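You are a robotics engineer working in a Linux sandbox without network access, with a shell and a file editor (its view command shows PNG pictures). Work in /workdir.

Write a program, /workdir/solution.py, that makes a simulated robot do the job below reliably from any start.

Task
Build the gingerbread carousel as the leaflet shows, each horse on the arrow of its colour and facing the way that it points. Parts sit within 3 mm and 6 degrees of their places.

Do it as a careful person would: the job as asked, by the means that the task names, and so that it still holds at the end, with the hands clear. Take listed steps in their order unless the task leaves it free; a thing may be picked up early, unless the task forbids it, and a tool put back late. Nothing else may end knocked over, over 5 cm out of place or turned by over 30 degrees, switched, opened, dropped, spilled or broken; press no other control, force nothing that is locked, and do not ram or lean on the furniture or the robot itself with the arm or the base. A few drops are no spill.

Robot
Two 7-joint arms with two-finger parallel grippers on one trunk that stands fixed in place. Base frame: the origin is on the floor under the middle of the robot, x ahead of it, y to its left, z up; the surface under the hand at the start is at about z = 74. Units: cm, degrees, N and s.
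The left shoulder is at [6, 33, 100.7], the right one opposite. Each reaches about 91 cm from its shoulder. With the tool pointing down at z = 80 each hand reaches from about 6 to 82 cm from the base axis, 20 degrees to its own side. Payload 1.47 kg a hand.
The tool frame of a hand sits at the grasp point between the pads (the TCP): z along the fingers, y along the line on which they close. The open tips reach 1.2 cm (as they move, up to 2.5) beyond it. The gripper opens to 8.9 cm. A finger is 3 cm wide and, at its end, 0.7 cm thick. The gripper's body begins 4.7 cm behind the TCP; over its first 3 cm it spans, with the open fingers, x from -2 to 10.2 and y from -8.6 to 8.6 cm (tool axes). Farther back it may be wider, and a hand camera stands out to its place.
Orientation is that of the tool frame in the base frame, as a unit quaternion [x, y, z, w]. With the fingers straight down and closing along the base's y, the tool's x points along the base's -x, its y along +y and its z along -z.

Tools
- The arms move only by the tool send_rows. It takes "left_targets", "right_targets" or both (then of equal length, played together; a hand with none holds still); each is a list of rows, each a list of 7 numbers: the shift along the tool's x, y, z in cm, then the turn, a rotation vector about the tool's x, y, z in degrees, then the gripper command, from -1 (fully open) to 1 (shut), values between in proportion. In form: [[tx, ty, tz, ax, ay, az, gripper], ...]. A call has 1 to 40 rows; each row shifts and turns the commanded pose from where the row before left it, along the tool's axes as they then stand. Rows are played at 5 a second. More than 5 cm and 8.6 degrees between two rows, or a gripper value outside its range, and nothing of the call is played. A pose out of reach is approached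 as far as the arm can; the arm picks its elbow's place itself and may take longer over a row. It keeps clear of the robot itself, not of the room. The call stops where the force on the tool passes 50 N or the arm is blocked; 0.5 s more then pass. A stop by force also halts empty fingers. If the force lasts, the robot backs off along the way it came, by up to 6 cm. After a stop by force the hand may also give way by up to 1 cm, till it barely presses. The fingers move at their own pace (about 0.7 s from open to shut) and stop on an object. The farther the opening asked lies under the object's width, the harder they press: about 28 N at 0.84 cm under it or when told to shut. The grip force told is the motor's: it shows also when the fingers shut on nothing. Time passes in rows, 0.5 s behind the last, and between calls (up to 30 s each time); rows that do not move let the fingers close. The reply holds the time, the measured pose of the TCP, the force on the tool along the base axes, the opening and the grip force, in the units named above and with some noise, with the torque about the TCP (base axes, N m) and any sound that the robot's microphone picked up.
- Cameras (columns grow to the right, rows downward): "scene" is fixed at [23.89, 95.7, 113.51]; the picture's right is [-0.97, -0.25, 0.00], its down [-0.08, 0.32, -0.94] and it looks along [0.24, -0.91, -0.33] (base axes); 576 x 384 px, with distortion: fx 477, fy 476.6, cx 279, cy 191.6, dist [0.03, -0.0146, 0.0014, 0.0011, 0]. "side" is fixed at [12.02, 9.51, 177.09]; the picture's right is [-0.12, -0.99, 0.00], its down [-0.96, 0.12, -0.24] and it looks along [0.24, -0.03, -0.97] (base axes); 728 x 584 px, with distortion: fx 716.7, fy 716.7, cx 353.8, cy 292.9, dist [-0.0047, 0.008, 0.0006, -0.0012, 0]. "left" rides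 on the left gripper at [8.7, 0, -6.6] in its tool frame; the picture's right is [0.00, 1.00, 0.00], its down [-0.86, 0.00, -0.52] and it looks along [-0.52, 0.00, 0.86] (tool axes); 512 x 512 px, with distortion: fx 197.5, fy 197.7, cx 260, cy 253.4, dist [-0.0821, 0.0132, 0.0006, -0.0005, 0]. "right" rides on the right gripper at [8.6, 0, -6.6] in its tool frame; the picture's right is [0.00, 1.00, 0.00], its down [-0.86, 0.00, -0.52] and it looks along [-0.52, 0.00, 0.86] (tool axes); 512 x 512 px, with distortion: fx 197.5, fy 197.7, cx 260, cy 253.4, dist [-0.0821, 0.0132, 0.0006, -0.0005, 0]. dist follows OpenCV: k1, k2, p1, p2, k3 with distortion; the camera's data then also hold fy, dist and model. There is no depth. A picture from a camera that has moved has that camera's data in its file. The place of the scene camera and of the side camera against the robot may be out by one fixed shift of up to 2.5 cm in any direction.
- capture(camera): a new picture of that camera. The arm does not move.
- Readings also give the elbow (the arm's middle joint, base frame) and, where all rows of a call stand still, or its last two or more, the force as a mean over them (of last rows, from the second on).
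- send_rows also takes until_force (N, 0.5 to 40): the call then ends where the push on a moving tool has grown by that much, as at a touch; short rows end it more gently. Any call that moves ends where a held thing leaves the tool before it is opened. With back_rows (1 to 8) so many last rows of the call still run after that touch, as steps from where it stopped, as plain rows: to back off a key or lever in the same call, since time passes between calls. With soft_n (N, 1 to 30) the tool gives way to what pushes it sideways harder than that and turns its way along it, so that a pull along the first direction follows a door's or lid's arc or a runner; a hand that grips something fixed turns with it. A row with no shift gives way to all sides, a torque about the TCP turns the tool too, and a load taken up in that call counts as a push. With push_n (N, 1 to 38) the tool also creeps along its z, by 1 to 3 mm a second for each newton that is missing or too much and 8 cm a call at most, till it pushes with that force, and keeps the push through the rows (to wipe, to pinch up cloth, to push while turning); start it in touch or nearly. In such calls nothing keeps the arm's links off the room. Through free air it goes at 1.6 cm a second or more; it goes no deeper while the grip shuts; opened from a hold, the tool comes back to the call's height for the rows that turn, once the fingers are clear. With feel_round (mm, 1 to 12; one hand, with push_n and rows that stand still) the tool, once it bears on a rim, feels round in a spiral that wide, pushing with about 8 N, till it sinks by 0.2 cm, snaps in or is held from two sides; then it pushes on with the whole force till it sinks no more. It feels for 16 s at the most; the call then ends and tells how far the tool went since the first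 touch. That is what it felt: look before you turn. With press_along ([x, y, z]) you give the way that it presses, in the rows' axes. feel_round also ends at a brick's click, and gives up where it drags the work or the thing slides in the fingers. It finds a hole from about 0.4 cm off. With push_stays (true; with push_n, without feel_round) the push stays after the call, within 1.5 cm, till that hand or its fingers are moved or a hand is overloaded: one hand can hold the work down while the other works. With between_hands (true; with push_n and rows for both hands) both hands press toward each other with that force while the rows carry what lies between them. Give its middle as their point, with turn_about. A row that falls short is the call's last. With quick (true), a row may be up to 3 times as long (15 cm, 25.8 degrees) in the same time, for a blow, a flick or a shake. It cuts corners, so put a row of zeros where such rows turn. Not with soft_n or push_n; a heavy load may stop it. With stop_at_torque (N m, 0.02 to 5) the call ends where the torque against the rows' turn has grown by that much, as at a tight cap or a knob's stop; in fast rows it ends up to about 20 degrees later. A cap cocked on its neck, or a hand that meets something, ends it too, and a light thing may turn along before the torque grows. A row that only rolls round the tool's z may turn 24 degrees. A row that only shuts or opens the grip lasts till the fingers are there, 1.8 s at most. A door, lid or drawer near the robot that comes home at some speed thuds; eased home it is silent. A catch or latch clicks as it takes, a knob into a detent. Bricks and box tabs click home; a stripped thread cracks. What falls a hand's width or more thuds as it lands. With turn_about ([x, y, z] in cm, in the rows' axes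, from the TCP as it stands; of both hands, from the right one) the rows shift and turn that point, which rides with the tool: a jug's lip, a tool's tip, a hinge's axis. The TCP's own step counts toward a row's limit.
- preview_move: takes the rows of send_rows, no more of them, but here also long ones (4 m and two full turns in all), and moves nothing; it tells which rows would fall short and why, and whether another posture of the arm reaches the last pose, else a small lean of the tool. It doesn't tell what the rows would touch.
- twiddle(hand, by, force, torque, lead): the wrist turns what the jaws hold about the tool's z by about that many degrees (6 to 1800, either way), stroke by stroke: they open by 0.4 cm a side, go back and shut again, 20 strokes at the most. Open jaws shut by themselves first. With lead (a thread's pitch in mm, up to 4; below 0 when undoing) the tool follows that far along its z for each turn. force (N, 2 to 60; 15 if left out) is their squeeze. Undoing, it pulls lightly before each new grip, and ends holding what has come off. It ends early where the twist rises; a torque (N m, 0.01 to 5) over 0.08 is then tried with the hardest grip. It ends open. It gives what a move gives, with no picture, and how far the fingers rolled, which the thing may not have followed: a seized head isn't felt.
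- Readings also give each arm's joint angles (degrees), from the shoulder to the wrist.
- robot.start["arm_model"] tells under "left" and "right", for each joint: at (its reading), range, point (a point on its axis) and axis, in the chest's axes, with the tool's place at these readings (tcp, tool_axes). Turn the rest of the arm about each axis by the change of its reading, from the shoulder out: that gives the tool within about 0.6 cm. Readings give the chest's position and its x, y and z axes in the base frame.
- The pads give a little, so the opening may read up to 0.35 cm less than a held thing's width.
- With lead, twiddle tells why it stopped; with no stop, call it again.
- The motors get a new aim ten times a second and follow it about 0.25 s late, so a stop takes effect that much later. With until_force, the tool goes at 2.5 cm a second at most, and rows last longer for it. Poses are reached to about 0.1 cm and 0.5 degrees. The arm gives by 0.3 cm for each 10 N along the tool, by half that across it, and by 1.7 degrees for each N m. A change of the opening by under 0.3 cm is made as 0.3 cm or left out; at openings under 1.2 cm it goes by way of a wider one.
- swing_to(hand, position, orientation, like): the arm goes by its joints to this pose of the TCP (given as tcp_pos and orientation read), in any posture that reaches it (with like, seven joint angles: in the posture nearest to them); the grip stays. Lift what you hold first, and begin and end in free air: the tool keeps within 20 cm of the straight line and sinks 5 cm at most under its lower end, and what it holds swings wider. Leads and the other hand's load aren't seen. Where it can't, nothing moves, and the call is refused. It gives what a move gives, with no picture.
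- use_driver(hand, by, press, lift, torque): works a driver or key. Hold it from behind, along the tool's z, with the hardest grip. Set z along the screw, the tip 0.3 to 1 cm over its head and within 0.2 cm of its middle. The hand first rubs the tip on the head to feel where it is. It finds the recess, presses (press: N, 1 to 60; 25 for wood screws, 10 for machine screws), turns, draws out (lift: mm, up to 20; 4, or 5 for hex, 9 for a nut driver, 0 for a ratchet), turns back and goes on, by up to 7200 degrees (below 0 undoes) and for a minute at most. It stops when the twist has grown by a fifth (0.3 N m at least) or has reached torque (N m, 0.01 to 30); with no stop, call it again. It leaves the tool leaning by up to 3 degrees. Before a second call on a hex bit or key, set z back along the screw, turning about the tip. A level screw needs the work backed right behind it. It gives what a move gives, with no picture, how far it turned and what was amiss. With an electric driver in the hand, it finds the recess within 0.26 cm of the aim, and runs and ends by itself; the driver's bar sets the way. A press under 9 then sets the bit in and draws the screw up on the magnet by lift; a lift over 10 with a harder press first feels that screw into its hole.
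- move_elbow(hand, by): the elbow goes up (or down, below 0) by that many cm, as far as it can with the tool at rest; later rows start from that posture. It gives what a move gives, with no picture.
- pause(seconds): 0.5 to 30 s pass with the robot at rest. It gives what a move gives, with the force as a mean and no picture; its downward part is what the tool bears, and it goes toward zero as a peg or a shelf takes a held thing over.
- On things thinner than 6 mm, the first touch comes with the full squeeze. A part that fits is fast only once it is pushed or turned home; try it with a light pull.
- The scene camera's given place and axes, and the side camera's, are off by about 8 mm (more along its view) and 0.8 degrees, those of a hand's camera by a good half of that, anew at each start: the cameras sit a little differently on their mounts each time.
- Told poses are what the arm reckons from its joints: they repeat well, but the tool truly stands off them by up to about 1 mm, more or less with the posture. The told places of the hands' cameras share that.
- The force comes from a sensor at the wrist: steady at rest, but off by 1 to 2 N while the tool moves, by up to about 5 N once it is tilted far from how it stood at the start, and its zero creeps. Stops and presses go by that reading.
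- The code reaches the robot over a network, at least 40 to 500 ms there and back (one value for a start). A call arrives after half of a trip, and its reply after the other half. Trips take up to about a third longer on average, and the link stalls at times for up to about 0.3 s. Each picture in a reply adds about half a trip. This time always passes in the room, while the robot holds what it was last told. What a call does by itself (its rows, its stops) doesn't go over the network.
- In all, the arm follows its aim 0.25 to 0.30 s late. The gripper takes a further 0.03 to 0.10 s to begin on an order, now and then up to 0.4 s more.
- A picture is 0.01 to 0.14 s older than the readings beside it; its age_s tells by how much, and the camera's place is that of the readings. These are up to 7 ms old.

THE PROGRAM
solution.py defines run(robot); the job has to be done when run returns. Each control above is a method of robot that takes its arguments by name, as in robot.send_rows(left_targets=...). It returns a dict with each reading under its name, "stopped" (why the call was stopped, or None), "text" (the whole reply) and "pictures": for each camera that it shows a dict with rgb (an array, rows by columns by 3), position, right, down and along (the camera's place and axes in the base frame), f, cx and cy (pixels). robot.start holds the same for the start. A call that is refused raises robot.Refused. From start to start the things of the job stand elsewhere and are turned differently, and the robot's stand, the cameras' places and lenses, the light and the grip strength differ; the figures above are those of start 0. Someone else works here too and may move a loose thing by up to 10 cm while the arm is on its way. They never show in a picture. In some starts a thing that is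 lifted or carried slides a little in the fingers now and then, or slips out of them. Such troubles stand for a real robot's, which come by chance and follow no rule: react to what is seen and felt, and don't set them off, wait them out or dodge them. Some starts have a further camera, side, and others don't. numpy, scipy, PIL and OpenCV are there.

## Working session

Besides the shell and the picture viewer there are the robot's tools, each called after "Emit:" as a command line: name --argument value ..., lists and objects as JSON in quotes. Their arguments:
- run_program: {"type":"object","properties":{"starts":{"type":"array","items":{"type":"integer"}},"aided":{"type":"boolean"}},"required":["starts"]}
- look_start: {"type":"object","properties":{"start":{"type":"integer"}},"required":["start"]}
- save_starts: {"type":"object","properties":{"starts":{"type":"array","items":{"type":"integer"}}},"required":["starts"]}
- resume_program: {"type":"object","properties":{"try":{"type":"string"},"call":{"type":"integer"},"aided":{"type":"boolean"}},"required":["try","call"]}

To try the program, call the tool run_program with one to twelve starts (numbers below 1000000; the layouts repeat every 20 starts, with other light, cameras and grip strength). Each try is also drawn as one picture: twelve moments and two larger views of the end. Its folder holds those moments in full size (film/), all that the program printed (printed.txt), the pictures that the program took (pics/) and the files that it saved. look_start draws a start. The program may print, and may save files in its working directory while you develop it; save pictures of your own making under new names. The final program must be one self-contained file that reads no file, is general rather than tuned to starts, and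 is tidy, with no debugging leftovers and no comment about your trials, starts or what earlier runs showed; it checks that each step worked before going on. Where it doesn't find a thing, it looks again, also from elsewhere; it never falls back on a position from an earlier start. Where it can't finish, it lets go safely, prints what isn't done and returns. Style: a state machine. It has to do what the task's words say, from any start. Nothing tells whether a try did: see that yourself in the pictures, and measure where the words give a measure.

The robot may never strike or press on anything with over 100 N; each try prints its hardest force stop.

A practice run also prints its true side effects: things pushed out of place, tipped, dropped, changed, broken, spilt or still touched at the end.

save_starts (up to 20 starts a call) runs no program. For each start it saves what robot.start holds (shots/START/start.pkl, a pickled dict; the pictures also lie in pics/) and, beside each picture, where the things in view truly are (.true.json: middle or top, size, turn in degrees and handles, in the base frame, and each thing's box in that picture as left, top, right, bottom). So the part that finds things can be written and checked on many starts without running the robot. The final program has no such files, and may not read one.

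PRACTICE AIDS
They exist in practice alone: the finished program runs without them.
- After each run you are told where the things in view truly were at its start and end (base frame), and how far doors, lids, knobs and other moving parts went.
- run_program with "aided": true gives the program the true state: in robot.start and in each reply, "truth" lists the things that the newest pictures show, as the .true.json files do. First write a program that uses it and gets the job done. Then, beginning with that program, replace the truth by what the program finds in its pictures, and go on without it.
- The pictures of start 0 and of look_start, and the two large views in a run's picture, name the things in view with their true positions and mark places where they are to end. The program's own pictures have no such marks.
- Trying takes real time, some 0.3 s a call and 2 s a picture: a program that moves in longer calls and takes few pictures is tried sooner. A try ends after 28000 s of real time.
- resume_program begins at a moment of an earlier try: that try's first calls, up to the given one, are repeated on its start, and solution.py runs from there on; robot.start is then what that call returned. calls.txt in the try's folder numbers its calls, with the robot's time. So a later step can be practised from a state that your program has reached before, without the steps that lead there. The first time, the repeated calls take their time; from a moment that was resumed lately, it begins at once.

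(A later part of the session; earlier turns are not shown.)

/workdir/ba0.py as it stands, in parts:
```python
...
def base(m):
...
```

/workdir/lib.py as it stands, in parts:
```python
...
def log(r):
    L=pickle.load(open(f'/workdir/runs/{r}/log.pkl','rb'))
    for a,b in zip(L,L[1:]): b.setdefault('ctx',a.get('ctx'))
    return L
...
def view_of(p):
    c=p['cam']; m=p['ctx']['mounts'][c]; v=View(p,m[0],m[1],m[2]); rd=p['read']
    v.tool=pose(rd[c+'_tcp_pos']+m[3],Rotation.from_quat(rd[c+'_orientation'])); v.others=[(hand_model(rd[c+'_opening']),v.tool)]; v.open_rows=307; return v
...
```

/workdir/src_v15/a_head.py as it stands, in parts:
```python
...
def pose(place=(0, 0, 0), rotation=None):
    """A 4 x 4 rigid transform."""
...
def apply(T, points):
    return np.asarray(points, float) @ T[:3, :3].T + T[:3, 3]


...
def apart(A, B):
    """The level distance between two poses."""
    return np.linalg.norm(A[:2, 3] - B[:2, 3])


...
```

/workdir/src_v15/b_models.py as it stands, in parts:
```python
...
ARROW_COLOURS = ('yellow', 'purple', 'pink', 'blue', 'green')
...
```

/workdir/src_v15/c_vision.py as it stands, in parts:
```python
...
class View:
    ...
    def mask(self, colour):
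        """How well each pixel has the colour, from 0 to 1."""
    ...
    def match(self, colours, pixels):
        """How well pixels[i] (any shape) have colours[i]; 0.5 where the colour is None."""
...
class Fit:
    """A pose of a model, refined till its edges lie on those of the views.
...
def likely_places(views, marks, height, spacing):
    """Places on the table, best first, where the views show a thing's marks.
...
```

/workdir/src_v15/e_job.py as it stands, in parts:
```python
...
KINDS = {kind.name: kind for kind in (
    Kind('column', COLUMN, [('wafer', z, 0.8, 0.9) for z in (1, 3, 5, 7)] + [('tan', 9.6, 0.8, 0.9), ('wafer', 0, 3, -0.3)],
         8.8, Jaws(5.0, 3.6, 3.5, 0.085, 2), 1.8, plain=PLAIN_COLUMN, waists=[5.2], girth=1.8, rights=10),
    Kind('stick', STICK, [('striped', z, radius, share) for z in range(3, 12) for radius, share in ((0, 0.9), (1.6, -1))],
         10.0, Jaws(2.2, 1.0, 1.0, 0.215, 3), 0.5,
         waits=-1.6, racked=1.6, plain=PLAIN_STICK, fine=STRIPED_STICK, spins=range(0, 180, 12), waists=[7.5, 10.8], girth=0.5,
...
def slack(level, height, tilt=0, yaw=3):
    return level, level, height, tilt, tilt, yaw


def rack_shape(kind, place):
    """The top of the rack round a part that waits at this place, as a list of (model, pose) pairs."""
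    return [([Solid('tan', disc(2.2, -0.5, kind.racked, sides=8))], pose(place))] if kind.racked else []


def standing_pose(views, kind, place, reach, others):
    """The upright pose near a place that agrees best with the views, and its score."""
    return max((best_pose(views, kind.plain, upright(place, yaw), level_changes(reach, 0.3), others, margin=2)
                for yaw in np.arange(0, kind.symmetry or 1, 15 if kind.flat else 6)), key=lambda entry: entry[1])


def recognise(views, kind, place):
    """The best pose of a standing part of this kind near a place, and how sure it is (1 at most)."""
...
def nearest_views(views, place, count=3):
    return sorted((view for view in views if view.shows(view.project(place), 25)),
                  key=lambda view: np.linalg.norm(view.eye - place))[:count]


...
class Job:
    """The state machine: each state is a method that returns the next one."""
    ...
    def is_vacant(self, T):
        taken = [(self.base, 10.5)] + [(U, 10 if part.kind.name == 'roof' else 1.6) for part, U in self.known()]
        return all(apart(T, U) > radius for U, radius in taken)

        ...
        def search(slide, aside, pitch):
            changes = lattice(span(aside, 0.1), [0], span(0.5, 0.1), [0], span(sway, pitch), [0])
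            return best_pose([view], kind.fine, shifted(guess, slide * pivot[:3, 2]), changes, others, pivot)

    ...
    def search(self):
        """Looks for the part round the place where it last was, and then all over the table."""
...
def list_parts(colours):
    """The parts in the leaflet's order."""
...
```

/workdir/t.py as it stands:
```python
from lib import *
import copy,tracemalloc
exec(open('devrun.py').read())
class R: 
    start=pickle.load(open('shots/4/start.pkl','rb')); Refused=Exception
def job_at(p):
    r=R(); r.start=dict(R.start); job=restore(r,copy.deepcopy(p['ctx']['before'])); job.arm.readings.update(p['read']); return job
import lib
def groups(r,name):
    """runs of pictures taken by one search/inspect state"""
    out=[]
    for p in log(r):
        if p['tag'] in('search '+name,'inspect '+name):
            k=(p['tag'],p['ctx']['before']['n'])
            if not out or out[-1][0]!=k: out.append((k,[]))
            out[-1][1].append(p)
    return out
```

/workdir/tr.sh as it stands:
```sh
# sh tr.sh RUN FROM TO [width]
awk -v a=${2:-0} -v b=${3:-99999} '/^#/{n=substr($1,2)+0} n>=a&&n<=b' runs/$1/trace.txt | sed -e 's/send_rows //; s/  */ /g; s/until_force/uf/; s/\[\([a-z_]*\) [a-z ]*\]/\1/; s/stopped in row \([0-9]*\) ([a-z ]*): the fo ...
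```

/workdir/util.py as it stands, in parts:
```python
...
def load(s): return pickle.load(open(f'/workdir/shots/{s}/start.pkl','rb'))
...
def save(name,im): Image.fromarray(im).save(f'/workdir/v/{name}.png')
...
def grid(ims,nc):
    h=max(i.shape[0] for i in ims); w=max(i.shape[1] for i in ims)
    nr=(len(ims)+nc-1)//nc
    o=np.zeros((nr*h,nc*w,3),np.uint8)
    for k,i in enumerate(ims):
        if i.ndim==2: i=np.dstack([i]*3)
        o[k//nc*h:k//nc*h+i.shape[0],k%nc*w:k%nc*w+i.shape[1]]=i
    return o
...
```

```bash
cd /workdir; sh tr.sh 047_start108 319 328 230; echo; sh tr.sh 034_start63 317 324 230; echo; head -38 runs/047_start102/trace.txt | cut -c1-260 | grep -v '^ *fit' | tail -22; grep -n '^==' runs/047_start102/trace.txt | cut -c1-900
```

```text
#319 t684.5 take left 7 {'uf': 4} [44.33, 32.75, 78.64] e(0.02 -0.03 -0.02) F[-0.1, 0.0, 0.2] o5.44 g0.0 
#320 t685.5 take left 1 [44.32, 32.74, 78.64] e(0.01 -0.04 -0.02) F[-0.2, -0.1, 0.2] o4.05 g0.1 
#321 t687.6 take left 2 [44.32, 32.76, 78.66] e(0.01 -0.02 -0.00) F[-0.5, 0.1, 1.7] o3.77 g22.5 
== take roof -> carry n 321 cpu 0.0 grasp [-0.01 0.004 3.295] tilt 0.1
#322 t688.2 carry left 25 [44.28, 32.76, 78.89] e(4.47 18.55 -18.31) F[0.2, 0.1, -0.8] o3.91 g2.7 stopped in row 1 (left hand): the held thing left the tool; the commanded p 
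#323 t696.8 carry left 40 {'uf': 3} [40.83, 18.72, 92.83] e(1.02 4.51 -4.37) F[-0.1, -0.3, -1.0] o3.91 g2.2 
#324 t700.3 carry left 14 {'uf': 3} [39.74, 14.18, 97.38] e(-0.07 -0.03 0.18) F[0.1, 0.1, -1.3] o3.91 g2.4 
== carry roof -> line_up n 324 cpu 0.0 
 fit roof sup 0.84 n 1529 [-0.016 -0.032 -0.01 0.014 0.245 0.015 -0.005] rel [-3.761 11.398 15.687] yaw -72.0 tilt 0.3
 fit roof sup 0.84 n 1529 [-0.016 -0.032 -0.01 0.014 0.245 0.015 -0.005] rel [-3.761 11.398 15.687] yaw -72.0 tilt 0.3
 fit roof sup 0.84 n 1529 [-0.016 -0.032 -0.01 0.014 0.243 0.016 -0.005] rel [-3.761 11.398 15.687] yaw -72.0 tilt 0.3
 fit base sup 0.93 n 153 [ 0.022 0.042 -0.015 0.029 0.011 0.013 0.005] rel [ 0.022 0.042 -0.015] yaw 0.0 tilt 0.0
#326 t705.2 line_up left 10 [43.35, 2.75, 97.34] e(-0.05 -0.02 0.14) F[-0.1, -0.2, -1.0] o3.91 g2.5 
== line_up roof -> enter n 326 cpu 2.1 grasp [-0.017 -0.03 3.286] tilt 0.3
#327 t709.0 enter left 16 {'uf': 2.5} [43.34, 2.8, 92.34] e(-0.06 0.03 0.16) m(-0.07 0.02 0.66) F[0.3, -0.1, -1.1] o3.91 g2.5 
#328 t710.6 enter left 5 {'uf': 2.5} [43.34, 2.8, 92.02] e(-0.12 0.07 0.20) m(-0.08 0.04 0.34) F[0.1, -0.2, -1.2] o3.91 g2.5 

#317 t620.5 take left 1 [44.16, 47.14, 78.61] e(0.00 -0.01 0.01) F[-0.1, 0.7, 0.6] o4.05 g0.1 
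#318 t622.6 take left 2 [44.14, 47.16, 78.63] e(-0.02 0.01 0.03) F[-0.4, 0.3, 1.0] o3.72 g21.7 
== take roof -> carry n 318 cpu 0.0 grasp [0.015 0.002 3.327] tilt 0.1
#319 t623.3 carry left 33 [44.16, 47.15, 78.89] e(12.93 29.84 -18.24) F[-0.2, 0.6, -1.4] o3.92 g2.3 stopped in row 1 (left hand): the held thing left the tool; the commanded p 
#320 t632.0 carry left 40 {'uf': 3} [37.13, 31.17, 88.39] e(5.90 13.86 -8.74) F[0.0, 1.2, -1.1] o3.92 g2.1 
#321 t633.3 carry left 36 {'uf': 3} [37.0, 30.84, 88.79] e(5.77 13.53 -8.34) F[-0.2, 2.8, -0.7] o3.87 g1.1 STOP3  
== carry roof -> line_up n 321 cpu 0.0 
 fit roof sup 0.75 n 1647 [ 0.078 0.061 0.069 0.874 -0.697 -1.123 -0.017] rel [-6.311 13.586 6.995] yaw 1.3 tilt 1.2
 fit roof sup 0.75 n 1646 [ 0.076 0.06 0.169 0.877 -0.688 -1.117 -0.017] rel [-6.312 13.585 6.995] yaw 1.3 tilt 1.2
 fit roof sup 0.75 n 1646 [ 0.075 0.061 0.167 0.88 -0.679 -1.118 -0.018] rel [-6.312 13.585 6.997] yaw 1.3 tilt 1.2
 fit base sup 0.94 n 143 [ 0.042 -0.016 0.013 -0.226 -0.021 0.083 -0.014] rel [ 0.042 -0.016 0.013] yaw 0.1 tilt 0.2
#323 t639.8 line_up left 21 [43.14, 17.15, 93.27] e(-0.04 -0.13 -0.04) F[0.1, 0.4, -1.2] o3.92 g2.0 
== line_up roof -> enter n 323 cpu 1.4 grasp [0.065 0.031 3.494] tilt 1.0
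#324 t641.3 enter left 4 {'uf': 2.5} [43.16, 17.14, 92.27] e(-0.02 -0.14 -0.03) m(-0.05 -0.16 0.47) F[0.1, 0.5, -1.2] o3.92 g2.2 

#6 t21.2 [calibrate_cameras] swing_to right 0  [39.16, 0.35, 99.68] e(-6.46 1.09 0.66) F[0.2, -0.3, 0.2] o8.87 g0.0  
#8 t25.2 [calibrate_cameras] swing_to right 0  [38.1, 6.73, 99.04] e(-1.09 6.39 -0.70) F[-0.2, 0.2, 1.2] o8.87 g0.0  
#10 t30.4 [calibrate_cameras] swing_to right 0  [41.7, 8.24, 102.67] e(3.61 1.48 3.65) F[-0.4, 0.4, 1.1] o8.87 g0.0  
#12 t34.2 [calibrate_cameras] swing_to right 0  [53.67, 12.17, 95.93] e(12.02 3.93 -6.77) F[-0.3, -0.2, 0.2] o8.87 g0.1  
#13 t39.4 [calibrate_cameras] send_rows right 20 {'until_force': 6} [53.64, 12.12, 86.44] e(0.03 -0.04 0.04) F[0.2, -0.4, 0.4] o8.87 g0.1  
#15 t43.4 [calibrate_cameras] send_rows right 5  [53.62, 12.17, 95.94] e(0.01 0.01 0.04) F[-0.1, 0.0, 0.4] o8.87 g0.1  
#16 t47.9 [calibrate_cameras] swing_to right 0  [49.83, 13.21, 95.88] e(-3.78 1.05 -0.02) F[-0.2, -0.2, 0.2] o8.87 g0.2  
#17 t53.0 [calibrate_cameras] send_rows right 20 {'until_force': 6} [49.82, 13.13, 86.36] e(0.01 -0.04 -0.04) F[0.0, -0.1, 0.1] o8.87 g0.0  
#19 t57.1 [calibrate_cameras] send_rows right 5  [49.8, 13.14, 95.92] e(-0.01 -0.03 0.01) F[-0.2, -0.4, 0.4] o8.87 g0.1  
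#20 t59.5 [calibrate_cameras] swing_to right 0  [35.63, -5.41, 102.42] e(-14.18 -18.58 6.51) F[0.2, -0.3, 0.4] o8.87 g0.1  
#22 t62.7 [calibrate_cameras] swing_to right 0  [47.55, -17.18, 102.46] e(11.89 -11.84 0.05) F[0.0, -0.2, 0.1] o8.87 g0.0  
#24 t66.1 [calibrate_cameras] swing_to right 0  [35.05, -33.32, 108.44] e(-12.61 -15.98 6.03) F[0.1, 0.0, 0.1] o8.87 g0.1  
#25 t70.6 [calibrate_cameras] swing_to left 0  [43.3, 13.32, 98.47] e(8.31 -45.70 -9.93) F[0.2, 0.2, 0.5] o8.87 g0.0  
#27 t75.5 [calibrate_cameras] swing_to left 0  [38.18, 23.5, 99.09] e(-5.15 10.13 0.61) F[-0.4, 0.6, -0.1] o8.87 g0.0  
#29 t78.6 [calibrate_cameras] swing_to left 0  [32.44, 20.3, 99.8] e(-5.74 -3.19 0.70) F[0.4, 0.8, 0.0] o8.87 g0.1  
#31 t82.0 [calibrate_cameras] swing_to left 0  [33.58, 13.88, 99.16] e(1.10 -6.45 -0.66) F[1.1, 1.3, -0.3] o8.87 g0.1  
#33 t87.2 [calibrate_cameras] swing_to left 0  [37.44, 13.73, 102.75] e(3.85 -0.18 3.65) F[0.5, 1.0, -0.5] o8.87 g0.1  
#35 t90.5 [calibrate_cameras] swing_to left 0  [50.05, 14.03, 95.96] e(12.61 0.32 -6.82) F[-0.1, 0.5, -0.1] o8.87 g0.0  
#36 t95.5 [calibrate_cameras] send_rows left 20 {'until_force': 6} [50.01, 14.02, 86.48] e(-0.02 0.00 -0.00) F[0.1, 0.2, 0.3] o8.87 g0.0  
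#38 t99.7 [calibrate_cameras] send_rows left 5  [49.98, 14.08, 96.0] e(-0.05 0.06 0.02) F[0.0, 0.3, 0.1] o8.87 g0.0  
#39 t104.2 [calibrate_cameras] swing_to left 0  [46.76, 11.77, 95.95] e(-3.27 -2.25 -0.03) F[0.0, 0.4, 0.3] o8.87 g0.0  
#40 t109.3 [calibrate_cameras] send_rows left 20 {'until_force': 6} [46.74, 11.77, 86.47] e(-0.04 -0.02 -0.01) F[0.3, 0.4, 0.3] o8.87 g0.0  
1:== find_base -> calibrate_cameras n 0 cpu 1.8 
61:== calibrate_cameras -> choose n 46 cpu 42.3 [('yellow horse', ([2.9, -22.8], -180)), ('purple horse', ([2.9, -28.0], -1)), ('pink horse', ([2.9, -33.2], 180)), ('blue horse', ([2.9, -17.6], 0)), ('green horse', ([2.9, -38.4], 0)), ('column', ([-14.5, 16.5], 2)), ('stick', ([-11.5, -30.8], 1)), ('stick', ([-11.5, -35.4], 0)), ('stick', ([-11.5, -40.0], 0)), ('stick', None), ('stick', None), ('roof', ([0.5, 30.0], 0)), ('gumdrop', ([-16.7, -0.0], 0)), ('gumdrop', ([-16.7, 5.2], 0)), ('gumdrop', ([-16.7, -5.2], 0)), ('gumdrop', ([-16.7, -10.4], 0)), ('gumdrop', ([-16.7, 10.4], 0)), ('cone', ([-15.7, 26.0], 0)), ('star', ([-11.4, -17.0], 0))][(array([-0.108, -0.534,  0.214, -0.148,  0.13 ,  0.375]), array([-0.057, -0.046,  0.068]), array([0., 0., 0.])), (array([ 0.119, -0.298,  0.588,  0.102,  0.267,  0.205]), array([ 0.014, -0.074,  0.032]), array([-0.015, -0.179,  0.114]))][48.598 12.6
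62:== choose -> search n 46 cpu 0.0 
93:== search stick -> give_up n 73 cpu 345.5 [('yellow horse', ([2.9, -22.8], -180)), ('purple horse', ([2.9, -28.0], -1)), ('pink horse', ([2.9, -33.2], 180)), ('blue horse', ([2.9, -17.6], 0)), ('green horse', ([2.9, -38.4], 0)), ('column', ([-14.5, 16.5], 2)), ('stick', ([-11.5, -30.8], 1)), ('stick', ([-11.5, -35.4], 0)), ('stick', ([-11.5, -40.0], 0)), ('stick', None), ('stick', None), ('roof', ([0.5, 30.0], 0)), ('gumdrop', ([-16.7, -0.0], 0)), ('gumdrop', ([-16.7, 5.2], 0)), ('gumdrop', ([-16.7, -5.2], 0)), ('gumdrop', ([-16.7, -10.4], 0)), ('gumdrop', ([-16.7, 10.4], 0)), ('cone', ([-15.7, 26.0], 0)), ('star', ([-11.4, -17.0], 0))][(array([-0.108, -0.534,  0.214, -0.148,  0.13 ,  0.375]), array([-0.057, -0.046,  0.068]), array([0., 0., 0.])), (array([ 0.119, -0.298,  0.588,  0.102,  0.267,  0.205]), array([ 0.014, -0.074,  0.032]), array([-0.015, -0.179,  0.114]))][48.598 12.617 
94:== give_up stick -> finish n 73 cpu 0.0 
96:== finish stick -> None n 74 cpu 0.0 
```

```bash
cd /workdir; sed -n 140,351p src/c_vision.py; cat x2.py
```

```text
    def seek(self, T, reach):
        """Finds the picture's edge near each point, within reach pixels along the normal."""
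        view = self.view
        start = view.project(apply(T, self.points))
        tangent = np.cross(self.outward, unit(self.points - apply(inverse(T), view.eye)))
        along = unit(view.project(apply(T, self.points + 0.01 * tangent)) - start)
        self.normal = along[:, ::-1] * [1, -1]
        self.normal *= np.sign(np.sum(self.normal * (view.project(apply(T, self.points + 0.01 * self.outward)) - start), 1))[:, None]
        offsets = span(reach + 2, 0.25)
        line = start[:, None] + offsets[:, None] * self.normal[:, None]
        strip = line[:, :, None] + np.array([-0.8, 0, 0.8])[:, None] * along[:, None, None]
        rgb = np.stack([sample(view.rgb[..., c], strip) for c in range(3)], -1)
        across = gaussian_filter1d(rgb.mean(2), 2.4, axis=1, order=1, mode='nearest') * 4
        sideways = gaussian_filter1d(rgb[:, :, 2] - rgb[:, :, 0], 2.4, axis=1, mode='nearest') / 1.6
        strength = np.linalg.norm(across, axis=2)
        match = view.match(self.colours, line)
        merit = (strength - np.linalg.norm(sideways, axis=2))[:, 6:-6]
        merit *= (0.3 + match[:, :-12]) * (1.3 - match[:, 12:]) * np.exp(-0.5 * (offsets[6:-6] / (reach + 0.5)) ** 2)
        before, peak, after = strength[:, 5:-7], strength[:, 6:-6], strength[:, 7:-5]
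        merit *= (peak >= before) & (peak >= after)
        best = np.arange(len(merit)), merit.argmax(1)
        a, b, c = before[best], peak[best], after[best]
        offset = offsets[6:-6][best[1]] + 0.25 * np.clip((a - c) / (2 * (a - 2 * b + c) - 1e-9), -1, 1)
        self.found = start + offset[:, None] * self.normal
        self.weight = np.clip(merit[best] / 8, 0, 1) * (b > 3)

    def errors(self, T):
        return np.sum((self.view.project(apply(T, self.points)) - self.found) * self.normal, 1)


class Fit:
    """A pose of a model, refined till its edges lie on those of the views.

    slack says how far (cm, degrees) the real pose may lie from the guess, along and about the axes of
    pivot (the model's own if left out); 0 holds a freedom fixed. met is the number of the
    model's edge points that were met, and support their share.
    """
    NOISE, SWELL = 0.6, 0.04    # the scatter of edges (pixels), and how much too fat or thin (cm) a model may be

    def __init__(self, views, model, guess, slack, others=(), pivot=None, reaches=(3, 2, 1.5)):
        pivot = guess if pivot is None else pivot
        slack, change, rest = np.r_[slack, self.SWELL], np.zeros(7), inverse(pivot) @ guess
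        free = np.flatnonzero(slack)
        for reach in reaches:
            contours = [Contour(view, model, pivot @ step(change[:6]) @ rest, others) for view in views]
            for contour in contours:
                contour.seek(pivot @ step(change[:6]) @ rest, reach)
            weight = np.concatenate([contour.weight for contour in contours])

            def errors(x):
                return np.concatenate([contour.errors(pivot @ step(x[:6]) @ rest) + x[6] / contour.pixel for contour in contours])

            for scale in (reach / 2, reach / 3, reach / 4, reach / 4):
                error = errors(change)
                slope = np.array([errors(change + 0.01 * np.eye(7)[k]) - error for k in free]).T / 0.01
                trust = weight / (1 + (error / scale) ** 2) / self.NOISE ** 2
                information = slope.T @ (slope * trust[:, None]) + np.diag(slack[free] ** -2)
                change[free] -= np.linalg.solve(information, slope.T @ (trust * error) + change[free] / slack[free] ** 2)
        self.pose, self.change, self.contours, self.count = pivot @ step(change[:6]) @ rest, change, contours, len(weight)
        self.spread = np.linalg.inv(information)[:-1, :-1]
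        self.met = float(np.sum(np.sqrt(weight) * (abs(errors(change)) < 0.8)))
        self.support = self.met / max(self.count, 12)


def best_pose(views, model, guess, changes, others=(), pivot=None, margin=1.5):
    """Of the changes to guess, the one whose outline best parts the model's colours, and its score (1 at most)."""
    pivot = guess if pivot is None else pivot
    moves = np.tile(np.eye(4), (len(changes), 1, 1))
    moves[:, :3, :3], moves[:, :3, 3] = Rotation.from_rotvec(changes[:, 3:], degrees=True).as_matrix(), changes[:, :3]
    poses = pivot @ moves @ inverse(pivot) @ guess
    contours = [Contour(view, model, guess, others, spacing=2.5) for view in views]
    scores = sum(contour.contrast(poses, margin) for contour in contours)
    return poses[scores.argmax()], float(scores.max() / max(10, sum(len(contour.points) for contour in contours)))


def level_changes(reach, pitch, yaws=(0,)):
    return lattice(span(reach, pitch), span(reach, pitch), [0], [0], [0], yaws)


GRID_X, GRID_Y = np.arange(12, 80, 0.4), np.arange(-70, 70, 0.4)


def likely_places(views, marks, height, spacing):
    """Places on the table, best first, where the views show a thing's marks.

    A mark is (colour, height over the thing's origin, radius of a ring, share of it in that colour);
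    a share below 0 counts against the place.
    """
    total, seen = 0, 0
    for view in views:
        score, inside = 0, True
        for colour, z, radius, share in marks:
            pixels = view.project(lattice(GRID_X, GRID_Y, [height + z])).reshape(len(GRID_X), len(GRID_Y), 2)
            ring = abs(np.hypot(*np.meshgrid(*[span(radius + 0.8, 0.4)] * 2)) - radius) < 0.25 + 0.11 * radius
            score += np.minimum(cv2.filter2D(sample(view.mask(colour), pixels), -1, ring / ring.sum()) / share, 1.5)
            inside &= view.shows(pixels) & (pixels[..., 1] < view.open_rows)
        total, seen = total + inside * np.minimum(score / sum(mark[3] > 0 for mark in marks), 1.2), seen + inside
    score = cv2.GaussianBlur(total / (seen + 0.3), (0, 0), 0.7)
    places = []
    while score.max() > 0.25 and len(places) < 20:
        i, j = np.unravel_index(score.argmax(), score.shape)
        places.append(np.array([GRID_X[i], GRID_Y[j], height]))
        score[np.hypot(GRID_X[:, None] - GRID_X[i], GRID_Y - GRID_Y[j]) < spacing] = 0
    return places


class Clue:
    """Where a view shows some colours, apart from the known (model, pose) pairs. The first colour is the telling one."""

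    def __init__(self, view, colours, known):
        taken, self.level = np.zeros((2, *view.rgb.shape[:2]), np.float32)
        pieces = [(piece.colour, apply(T, piece.points)) for model, T in known for piece in model]
        for colour, points in sorted(pieces, key=lambda piece: piece[1][:, 2].mean()):
            ahead = points[unit(points - view.eye) @ view.pose[:3, 2] > 0.2]
            if len(ahead):
                outline = cv2.convexHull(view.project(ahead).round().astype(np.int32))
                cv2.fillConvexPoly(self.level, outline, float(points[:, 2].mean()))
                cv2.fillConvexPoly(taken, outline, float(colour in LOOKALIKES.get(colours[0], colours[:1])))
        taken[int(view.open_rows):] = 1
        self.view, self.clear = view, 1 - cv2.dilate(taken, np.ones((5, 5)))
        self.masks = [view.mask(colour) * self.clear for colour in colours]
        if colours[0] == 'rosy':        # a stick's stripes are run together, and thin fringes dropped
            self.masks[0] = np.tanh(4 * cv2.GaussianBlur(cv2.medianBlur(self.masks[0], 3), (0, 0), 3.5))

    def at(self, image, points):
        """The image's values where the view shows these points; 0 if they are hidden or outside it."""
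        column, row = np.moveaxis(np.clip(self.view.project(points) + 1.5, 0, np.add(image.shape[::-1], 1)).astype(int), -1, 0)
        return np.pad(image, 1)[row, column] * (np.pad(self.level, 1)[row, column] < points[..., 2] + 0.5)


def blobs(clues, points, size):
    """Of the points, those at which two or more views agree on a patch of the telling colour of about this size, best first."""
    votes, seen = [], 0
    for clue in clues:
        width = size * clue.view.focal[0] / (clue.view.eye[2] - points[:, 2].min()) / 3
        patch = cv2.GaussianBlur(clue.masks[0], (0, 0), width) - cv2.GaussianBlur(clue.masks[0], (0, 0), 4 * width)
        votes.append(clue.at(np.sqrt(np.maximum(patch, 0)), points))
        seen += clue.at(clue.clear, points)
    score, places = (np.sum(votes, 0) - np.max(votes, 0)) / np.maximum(seen, 2), []
    while score.max() > 0.1 and len(places) < 5:
        places.append(points[score.argmax()])
        score[np.linalg.norm(points[:, :2] - places[-1][:2], axis=1) < 3] = 0
    return places


def tumbled_poses(clues, samples, place, floor):
    """Poses, best first, that put a thing's sample points (an array for each colour) where the views show their colours.

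    Many poses near the place climb side by side, so that rival poses survive. The view that agrees best counts least.
    """
    random, middle = np.random.default_rng(0), samples[0].mean(0)
    images = [[cv2.GaussianBlur(mask + 0.4 * (1 - clue.clear), (0, 0), 1) - 0.4 for mask in clue.masks] for clue in clues]

    def score(turns, places):
        total = 0
        for k, group in enumerate(samples):
            points = np.einsum('nij,kj->nki', turns.as_matrix(), group - middle) + places[:, None]
            votes = np.sort([clue.at(image[k], points).mean(1) for clue, image in zip(clues, images)], axis=0)
            total += np.average(votes, 0, [1] * (len(votes) - 1) + [0.25]) / (1 + k)
            total -= 0.2 * np.maximum(floor - points[..., 2].min(1), 0)
        return total

    turns = Rotation.random(8000, random)
    places = place + random.normal(0, 0.4, (8000, 3)) - turns.apply(random.choice(samples[0] - middle, 8000)) * random.random((8000, 1))
    best = np.argsort(-score(turns, places))[:150]
    for width in np.geomspace(1, 0.06, 16):
        kept, noise = np.repeat(best, 12), random.normal(0, width, (len(best) * 12, 6))
        noise[::12] = 0
        turns, places = Rotation.from_rotvec(0.25 * noise[:, 3:]) * turns[kept], places[kept] + 0.6 * noise[:, :3]
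        scores = score(turns, places)
        best = 12 * np.arange(len(best)) + scores.reshape(-1, 12).argmax(1)
    return [pose(places[k], turns[k]) @ pose(-middle) for k in best[np.argsort(-scores[best])]]


def arrow_ring(view, place):
    """How far (cm) the arrows round a place are from an even ring, the base's pose, and their colours in order.

    The base's x axis runs through the first hole after the green arrow.
    """
    ground = lattice(span(10, 0.2), span(10, 0.2), [0])
    ground = place + ground[np.linalg.norm(ground, axis=1) < 10]
    weights = np.array([sample(view.mask(colour), view.project(ground)) > 0.7 for colour in ARROW_COLOURS])
    if weights.sum(1).min() < 40:
        return np.inf, None, None
    spots = np.array([np.median(ground[weight], axis=0) for weight in weights])
    centre = spots.mean(0)
    angles = np.degrees(np.arctan2(*(spots - centre).T[1::-1]))
    order = np.argsort((angles - angles[ARROW_COLOURS.index('green')] - 1) % 360)
    offsets = angles[order] - 72 * np.arange(5) - 40
    base = upright(centre, offsets[0] + wrap(offsets - offsets[0]).mean())
    misses = [np.linalg.norm(apply(base @ slot, (0.45, 0, 0)) - spot) for slot, spot in zip(SLOTS, spots[order])]
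    return np.mean(misses), base, [ARROW_COLOURS[k] for k in order]


def calibrate(views, base):
    """The camera's mount and the base's pose that explain where each view sees the base.

    Each view comes with the base's pose as fitted in that view alone.
    """
    def errors(x):
        mount, T = step(x[:6]), upright(x[6:9], x[9])
        rows = [x[:6] / [0.5, 0.5, 0.5, 0.5, 0.5, 0.5]]
        for view, fit in views:
            seen = view.told @ mount @ inverse(view.pose) @ fit.pose
            spread = fit.spread + np.diag([0.03] * 3 + [0.06] * 3) ** 2
            rows.append(np.linalg.solve(np.linalg.cholesky(spread), unstep(inverse(seen) @ T)))
        return np.concatenate(rows)

    result = least_squares(errors, np.r_[np.zeros(6), base[:3, 3], yaw_of(base)], loss='soft_l1', f_scale=2.0)
    return step(result.x[:6]), upright(result.x[6:9], result.x[9]), np.sqrt(np.mean(result.fun[6:] ** 2))


from lib import *
from t import R
import sys
O=pickle.load(open('overviews.pkl','rb'))
runs=list(O)[int(sys.argv[1])::2]
for r in runs:
    o=O[r]; views=[view_of(p) for p in o['ov']]
    job=Job(R()); job.base=job.board=o['base']; job.parts=list_parts(ARROW_COLOURS); t=time.time()
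    job.spot(views)
    old=[T for T in o['poses'] if T is not None]
    d=[None if p.pose is None else min(apart(p.pose,T) for T in old) for p in job.parts]
    bad=[(p.kind.name,x and round(x,2),None if p.pose is None else p.pose[:2,3]) for p,x in zip(job.parts,d) if x is None or x>.3]
    if bad: print(r,bad,round(time.time()-t))
print('done',len(runs),round(time.time()-t))
```

```bash
cd /workdir; cat > x3.py <<'E'
from lib import *
from t import *
L=log('047_start102')
ps=[p for p in L if p['cam']=='right' and p['n']>19]
print([(p['n'],p['tag']) for p in ps])
ctx=L[-1]['ctx']
ims=[]
for p in ps:
    p['ctx']=ctx
    v=view_of(p)
    ims.append(np.asarray(p['rgb']).astype(np.uint8)[:400])
save(np.vstack([np.hstack(ims[:4]),np.hstack(ims[4:8])]),'a') if len(ims)>=8 else print(len(ims))
E
python x3.py; grep -n "def save" -A6 util.py
```

```text
[(21, 'calibrate_cameras'), (23, 'calibrate_cameras'), (53, 'search stick'), (55, 'search stick'), (57, 'search stick'), (59, 'search stick'), (71, 'search stick'), (73, 'search stick')]
6:def save(name,im): Image.fromarray(im).save(f'/workdir/v/{name}.png')
7-def up(im,k,interp=cv2.INTER_CUBIC): return cv2.resize(im,None,fx=k,fy=k,interpolation=interp)
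8-def grid(ims,nc):
9-    h=max(i.shape[0] for i in ims); w=max(i.shape[1] for i in ims)
10-    nr=(len(ims)+nc-1)//nc
11-    o=np.zeros((nr*h,nc*w,3),np.uint8)
12-    for k,i in enumerate(ims):Traceback (most recent call last):
  File "/workdir/x3.py", line 12, in <module>
    save(np.vstack([np.hstack(ims[:4]),np.hstack(ims[4:8])]),'a') if len(ims)>=8 else print(len(ims))
    ~~~~^^^^^^^^^^^^^^^^^^^^^^^^^^^^^^^^^^^^^^^^^^^^^^^^^^^^^^^^^
  File "/workdir/util.py", line 6, in save
    def save(name,im): Image.fromarray(im).save(f'/workdir/v/{name}.png')
                       ~~~~~~~~~~~~~~~^^^^
    arr = obj.__array_interface__
          ^^^^^^^^^^^^^^^^^^^^^^^
AttributeError: 'str' object has no attribute '__array_interface__'
```

```bash
cd /workdir; sed -i "s/^save(np.*/save('a',grid(ims,4))/" x3.py; python x3.py
```

```text
[(21, 'calibrate_cameras'), (23, 'calibrate_cameras'), (53, 'search stick'), (55, 'search stick'), (57, 'search stick'), (59, 'search stick'), (71, 'search stick'), (73, 'search stick')]
```

View /workdir/v/a.png

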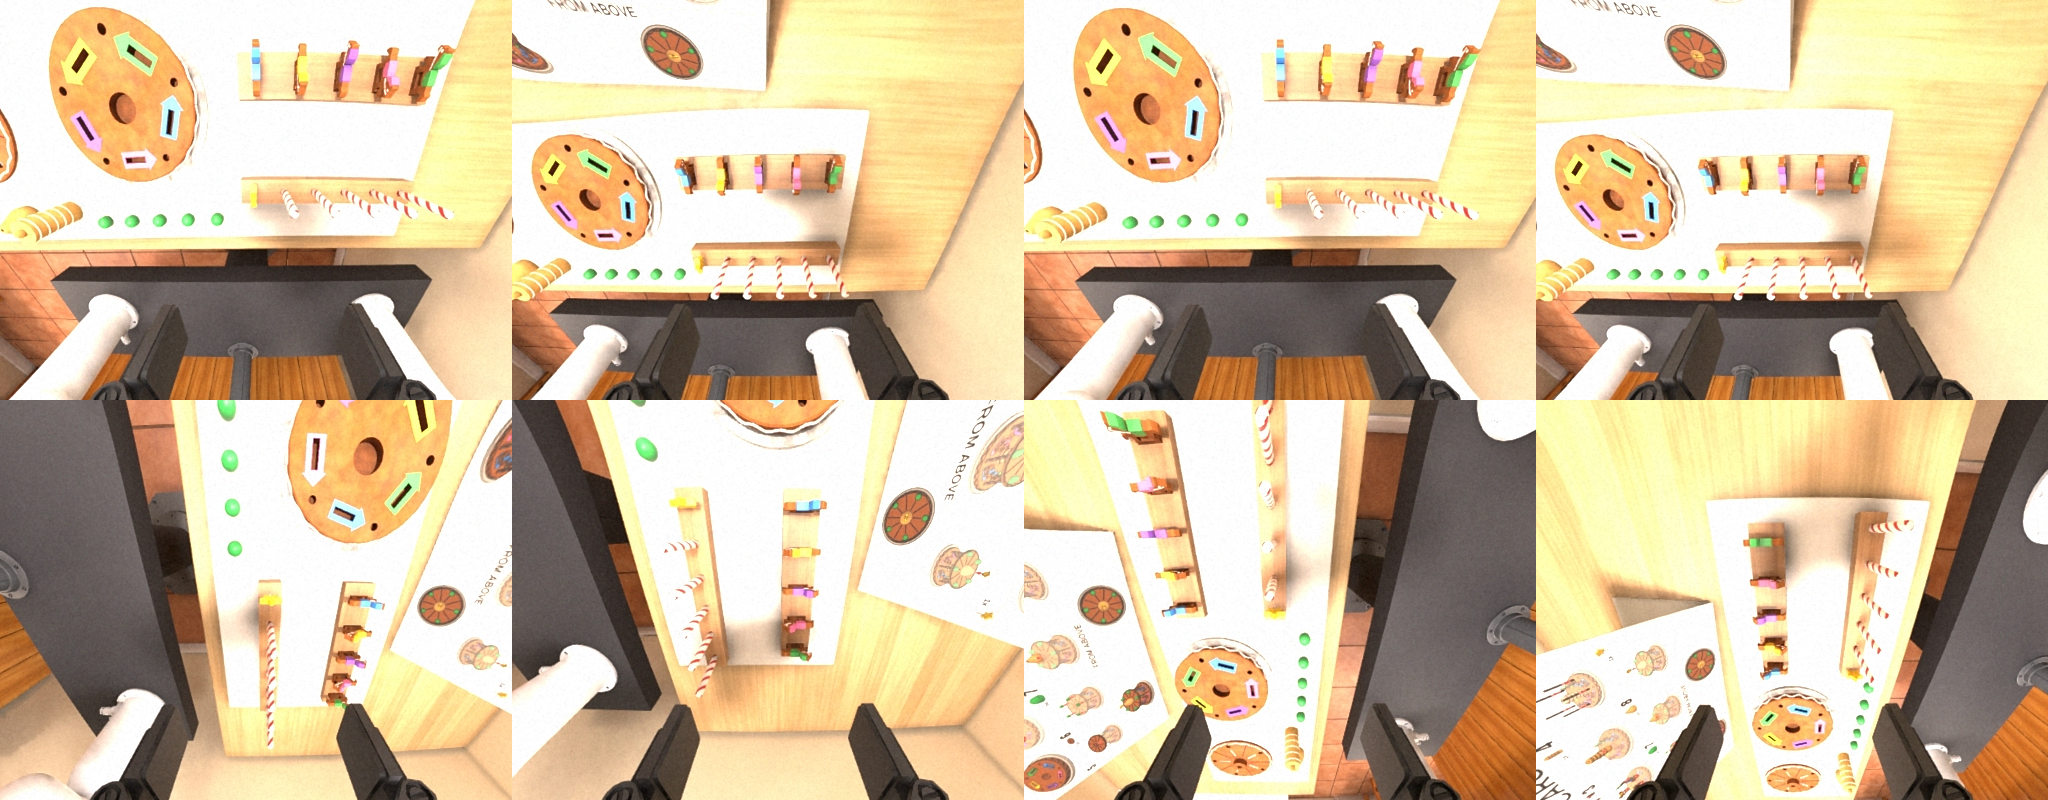

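```bash
cd /workdir; cat > x3.py <<'E'
from lib import *
from t import *
L=log('047_start102')
ps=[p for p in L if p['cam']=='right' and p['n']>19]
ctx=L[-1]['ctx']
for p in ps: p['ctx']=ctx
vs=[view_of(p) for p in ps]
job=job_at(ps[2]); base=job.base; kind=KINDS['stick']
true=[apply(base,(0,0,0))+0]
st=[p.pose for p in job.parts if p.kind is kind and p.pose is not None]
d=st[0][:3,3]-st[1][:3,3]
true=[st[0][:3,3]+k*d for k in (2,1,0,-1,-2)]
print(np.array(true))
for a in ([0,1],[4,5],[6,7],[0,1,4,5,6,7]):
    views=[vs[i] for i in a]
    pl=likely_places(views,kind.marks,base[2,3]+kind.waits,2.2)
    print(a,len(pl),[ (int(np.argmin([np.linalg.norm(q-t) for q in pl])),round(min(np.linalg.norm(q-t) for q in pl),1)) for t in true] if pl else None)
    for t in true:
        nv=nearest_views(views,t); rack=rack_shape(kind,t)
        if not nv: print('  none'); continue
        T,score=standing_pose(nv,kind,t,0.9,rack)
        fit=Fit(nv,kind.model,T,slack(.3,.02),rack)
        print('   ',len(nv),'score %.2f sup %.2f off %.2f'%(score,fit.support,np.linalg.norm(fit.pose[:3,3]-t)))
ims=[(255*v.mask('striped')[:400]).astype(np.uint8)[...,None].repeat(3,2) for v in vs]
save('a',grid([ims[i] for i in (0,1,5,7)]+[(255*vs[i].mask('candy')[:400]).astype(np.uint8)[...,None].repeat(3,2) for i in (0,1,5,7)],4))
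E
python x3.py; grep -n "STICK" src/b_models.py
```

```text
[[ 37.15   -9.073  76.878]
 [ 37.194 -13.651  76.881]
 [ 37.238 -18.229  76.884]
 [ 37.283 -22.807  76.887]
 [ 37.327 -27.385  76.89 ]]
[0, 1] 9 [(4, np.float64(9.3)), (4, np.float64(4.7)), (4, np.float64(0.2)), (1, np.float64(0.1)), (3, np.float64(0.2))]
    2 score 0.29 sup 0.60 off 0.07
    2 score 0.34 sup 0.42 off 0.02
    2 score 0.47 sup 0.44 off 0.01
    2 score 0.56 sup 0.54 off 0.01
    2 score 0.57 sup 0.55 off 0.06
[4, 5] 15 [(5, np.float64(0.1)), (3, np.float64(0.1)), (2, np.float64(0.2)), (1, np.float64(0.5)), (0, np.float64(0.6))]
    2 score 0.37 sup 0.38 off 0.08
    2 score 0.41 sup 0.35 off 0.09
    2 score 0.51 sup 0.37 off 0.18
    2 score 0.65 sup 0.41 off 0.35
    2 score 0.66 sup 0.43 off 0.30
[6, 7] 3 [(1, np.float64(13.7)), (1, np.float64(9.1)), (1, np.float64(4.6)), (1, np.float64(0.1)), (0, np.float64(0.7))]
    2 score 0.23 sup 0.36 off 0.82
    2 score 0.30 sup 0.44 off 0.13
    2 score 0.26 sup 0.44 off 0.16
    2 score 0.41 sup 0.53 off 0.07
    1 score 0.70 sup 0.44 off 0.21
[0, 1, 4, 5, 6, 7] 6 [(4, np.float64(4.5)), (4, np.float64(0.1)), (2, np.float64(0.2)), (1, np.float64(0.1)), (0, np.float64(0.2))]
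    3 score 0.09 sup 0.56 off 0.06
    3 score 0.17 sup 0.38 off 0.24
    3 score 0.32 sup 0.42 off 0.05
    3 score 0.47 sup 0.51 off 0.08
    3 score 0.61 sup 0.53 off 0.07
75:STICK = [Solid('candy', lathe([(0.35, 0), (0.5, 0.15), (0.5, 11.45), (0.35, 11.6)], sides=16))]
76:STRIPED_STICK = STICK + [stripe_patch(start, first) for start in (0, 180) for first in np.arange(11.25, 900, 45)]
83:PLAIN_STICK = [Solid('striped', disc(0.49, 0, 11.6, sides=12))]
```

View /workdir/v/a.png

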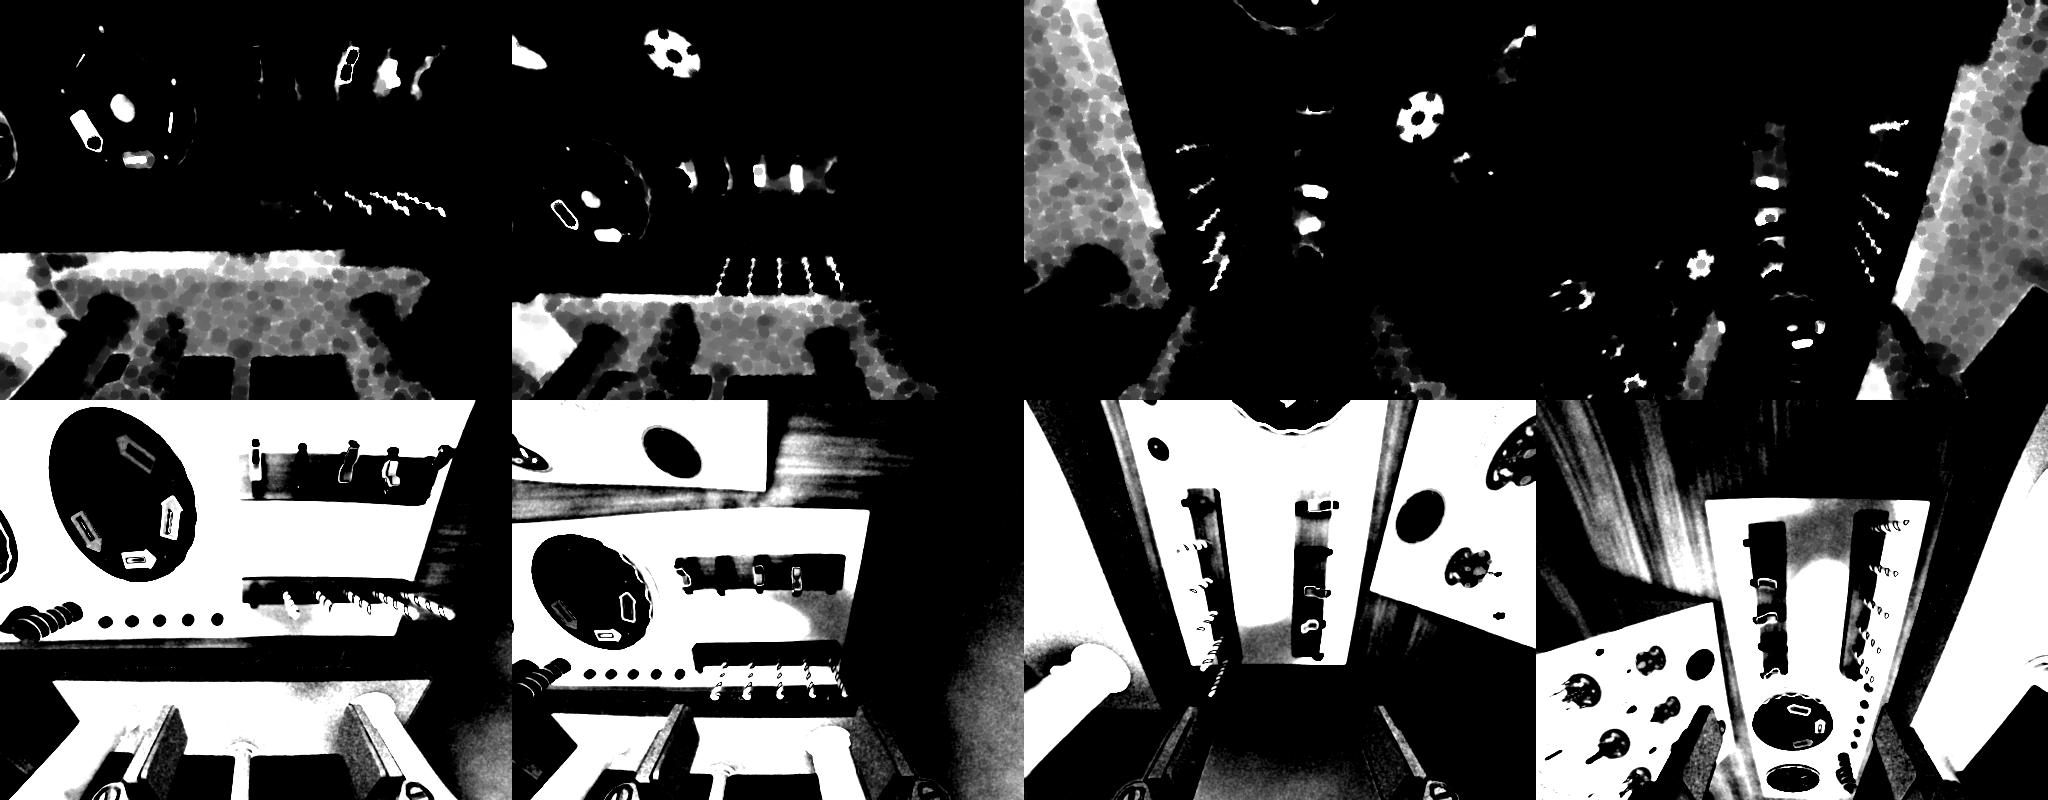

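```bash
cd /workdir; cp -r src src_v15b 2>/dev/null; cat > x4.py <<'E'
from lib import *
from t import R
import sys
O=pickle.load(open('overviews.pkl','rb'))
runs=list(O)[int(sys.argv[1])::2][:24]
kind=KINDS['stick']; F=[];Tt=[]
for r in runs:
    o=O[r]; vs=[view_of(p) for p in o['ov']]
    job=Job(R()); job.base=job.board=o['base']; job.parts=list_parts(ARROW_COLOURS)
    for p,T in zip(job.parts,o['poses']):
        if p.kind is not kind: p.pose=T
    true=[T for p,T in zip(job.parts,o['poses']) if p.kind is kind and T is not None]
    for views in (vs[:2],vs[2:]):
        for place in likely_places(views,kind.marks,job.base[2,3]+kind.waits,2.2):
            if nearest_views(views,place) and job.is_vacant(pose(place)):
                T,s=recognise(nearest_views(views,place),kind,place)
                d=min(apart(T,U) for U in true)
                (Tt if d<.6 else F).append((round(s,2),r,round(d,1)))
print('false',len(F),sorted(F,reverse=True)[:25]); print('true',len(Tt),sorted(Tt)[:12])
E
(OMP_NUM_THREADS=1 python x4.py 0 > o0.txt 2>&1 & OMP_NUM_THREADS=1 python x4.py 1 > o1.txt 2>&1; wait); cat o0.txt o1.txt
```

```text
false 79 [(0.15, '036_start67', np.float64(1.2)), (0.13, '032_start32', np.float64(43.3)), (0.11, '036_start67', np.float64(2.8)), (0.11, '034_start65', np.float64(28.6)), (0.11, '034_start63', np.float64(27.8)), (0.11, '032_start32', np.float64(42.3)), (0.1, '036_start75', np.float64(48.4)), (0.1, '032_start36', np.float64(44.6)), (0.09, '036_start77', np.float64(50.9)), (0.09, '036_start75', np.float64(46.5)), (0.09, '033_start51', np.float64(28.4)), (0.09, '033_start42', np.float64(26.5)), (0.08, '036_start71', np.float64(28.1)), (0.08, '034_start65', np.float64(27.2)), (0.08, '033_start53', np.float64(27.2)), (0.08, '033_start53', np.float64(27.2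)), (0.08, '033_start42', np.float64(25.9)), (0.08, '032_start34', np.float64(27.2)), (0.07, '036_start73', np.float64(27.5)), (0.07, '036_start73', np.float64(26.7)), (0.07, '033_start46', np.float64(50.1)), (0.07, '033_start46', np.float64(48.2)), (0.07, '033_start44', np.float64(27.5)), (0.07, '032_start30', np.float64(50.8)), (0.06, '036_start69', np.float64(52.0))]
true 120 [(0.31, '032_start36', np.float64(0.0)), (0.31, '033_start42', np.float64(0.0)), (0.31, '033_start49', np.float64(0.0)), (0.31, '034_start57', np.float64(0.0)), (0.32, '032_start36', np.float64(0.0)), (0.32, '034_start57', np.float64(0.0)), (0.33, '033_start42', np.float64(0.0)), (0.33, '033_start49', np.float64(0.0)), (0.33, '034_start59', np.float64(0.0)), (0.34, '034_start57', np.float64(0.0)), (0.35, '033_start42', np.float64(0.0)), (0.35, '033_start49', np.float64(0.0))]
false 65 [(0.16, '032_start37', np.float64(2.6)), (0.15, '033_start45', np.float64(2.8)), (0.13, '033_start50', np.float64(50.9)), (0.12, '034_start64', np.float64(27.7)), (0.12, '033_start52', np.float64(43.7)), (0.12, '032_start39', np.float64(50.8)), (0.11, '036_start70', np.float64(50.9)), (0.11, '033_start45', np.float64(28.1)), (0.1, '036_start68', np.float64(53.7)), (0.1, '034_start54', np.float64(27.4)), (0.1, '034_start54', np.float64(27.1)), (0.1, '033_start52', np.float64(42.8)), (0.1, '033_start43', np.float64(27.7)), (0.09, '037_start78', np.float64(29.3)), (0.09, '034_start60', np.float64(46.1)), (0.09, '034_start56', np.float64(45.9)), (0.08, '036_start76', np.float64(45.5)), (0.08, '036_start66', np.float64(50.9)), (0.08, '034_start62', np.float64(26.2)), (0.07, '037_start78', np.float64(28.7)), (0.07, '036_start74', np.float64(28.2)), (0.07, '036_start72', np.float64(43.4)), (0.07, '036_start72', np.float64(41.8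)), (0.07, '036_start68', np.float64(51.5)), (0.07, '032_start37', np.float64(50.7))]
true 120 [(0.32, '034_start54', np.float64(0.0)), (0.35, '032_start35', np.float64(0.0)), (0.35, '033_start43', np.float64(0.0)), (0.36, '036_start76', np.float64(0.0)), (0.36, '036_start76', np.float64(0.0)), (0.37, '032_start31', np.float64(0.0)), (0.37, '032_start39', np.float64(0.0)), (0.37, '033_start50', np.float64(0.0)), (0.37, '034_start62', np.float64(0.0)), (0.37, '036_start70', np.float64(0.0)), (0.37, '036_start72', np.float64(0.0)), (0.37, '036_start74', np.float64(0.0))]
```

```bash
cd /workdir; python - <<'E'
import glob,re,collections,numpy as np
D=collections.defaultdict(list); S=collections.Counter(); N=collections.Counter()
for f in sorted(glob.glob('runs/0[3-4]*_start*/trace.txt')):
    t=open(f).read().split('\n')
    for i,l in enumerate(t):
        m=re.match(r'== take ([\w ]+) -> carry',l)
        if m:
            k=m.group(1).split()[-1]
            g=re.search(r'o([\d.]+) g([\d.]+)',t[i-1]); D[k].append(float(g.group(2)))
            nxt=t[i+1]
            if 'stopped' in nxt or 'STOP' in nxt:
                g2=re.search(r'o([\d.]+) g([\d.]+)',nxt)
                if float(g2.group(2))>0.6: print(f.split('/')[1],nxt[:60],g2.group(0),nxt[nxt.find('stop'):][:70])
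            else:
                e=re.search(r'e\(([-\d. ]+)\)',nxt)
for k,v in D.items(): print(k,len(v),np.percentile(v,[0,5,50,95,99,100]),sum(x>9 for x in v))
E
```

```text
034_start63 #319 t623.3 [carry roof] send_rows left 33  [44.16, 47.15, 7 o3.92 g2.3 stopped in row 1 (left hand): the held thing left the tool; the comman
047_start108 #322 t688.2 [carry roof] send_rows left 25  [44.28, 32.76, 7 o3.91 g2.7 stopped in row 1 (left hand): the held thing left the tool; the comman
horse 434 [ 2.   2.1  2.9  3.6  3.9 10.7] 1
column 86 [1.5   2.    2.3   2.8   2.915 3.   ] 0
stick 380 [ 3.1    4.195  6.4   16.005 16.721 16.9  ] 148
roof 70 [ 1.7    2.235  3.2    4.31  21.948 22.5  ] 3
gumdrop 305 [1.6   1.7   2.2   2.9   3.396 3.8  ] 0
cone 67 [2.  2.  2.4 2.9 3.  3. ] 0
star 59 [2.   2.09 4.1  4.7  4.8  4.8 ] 0
```

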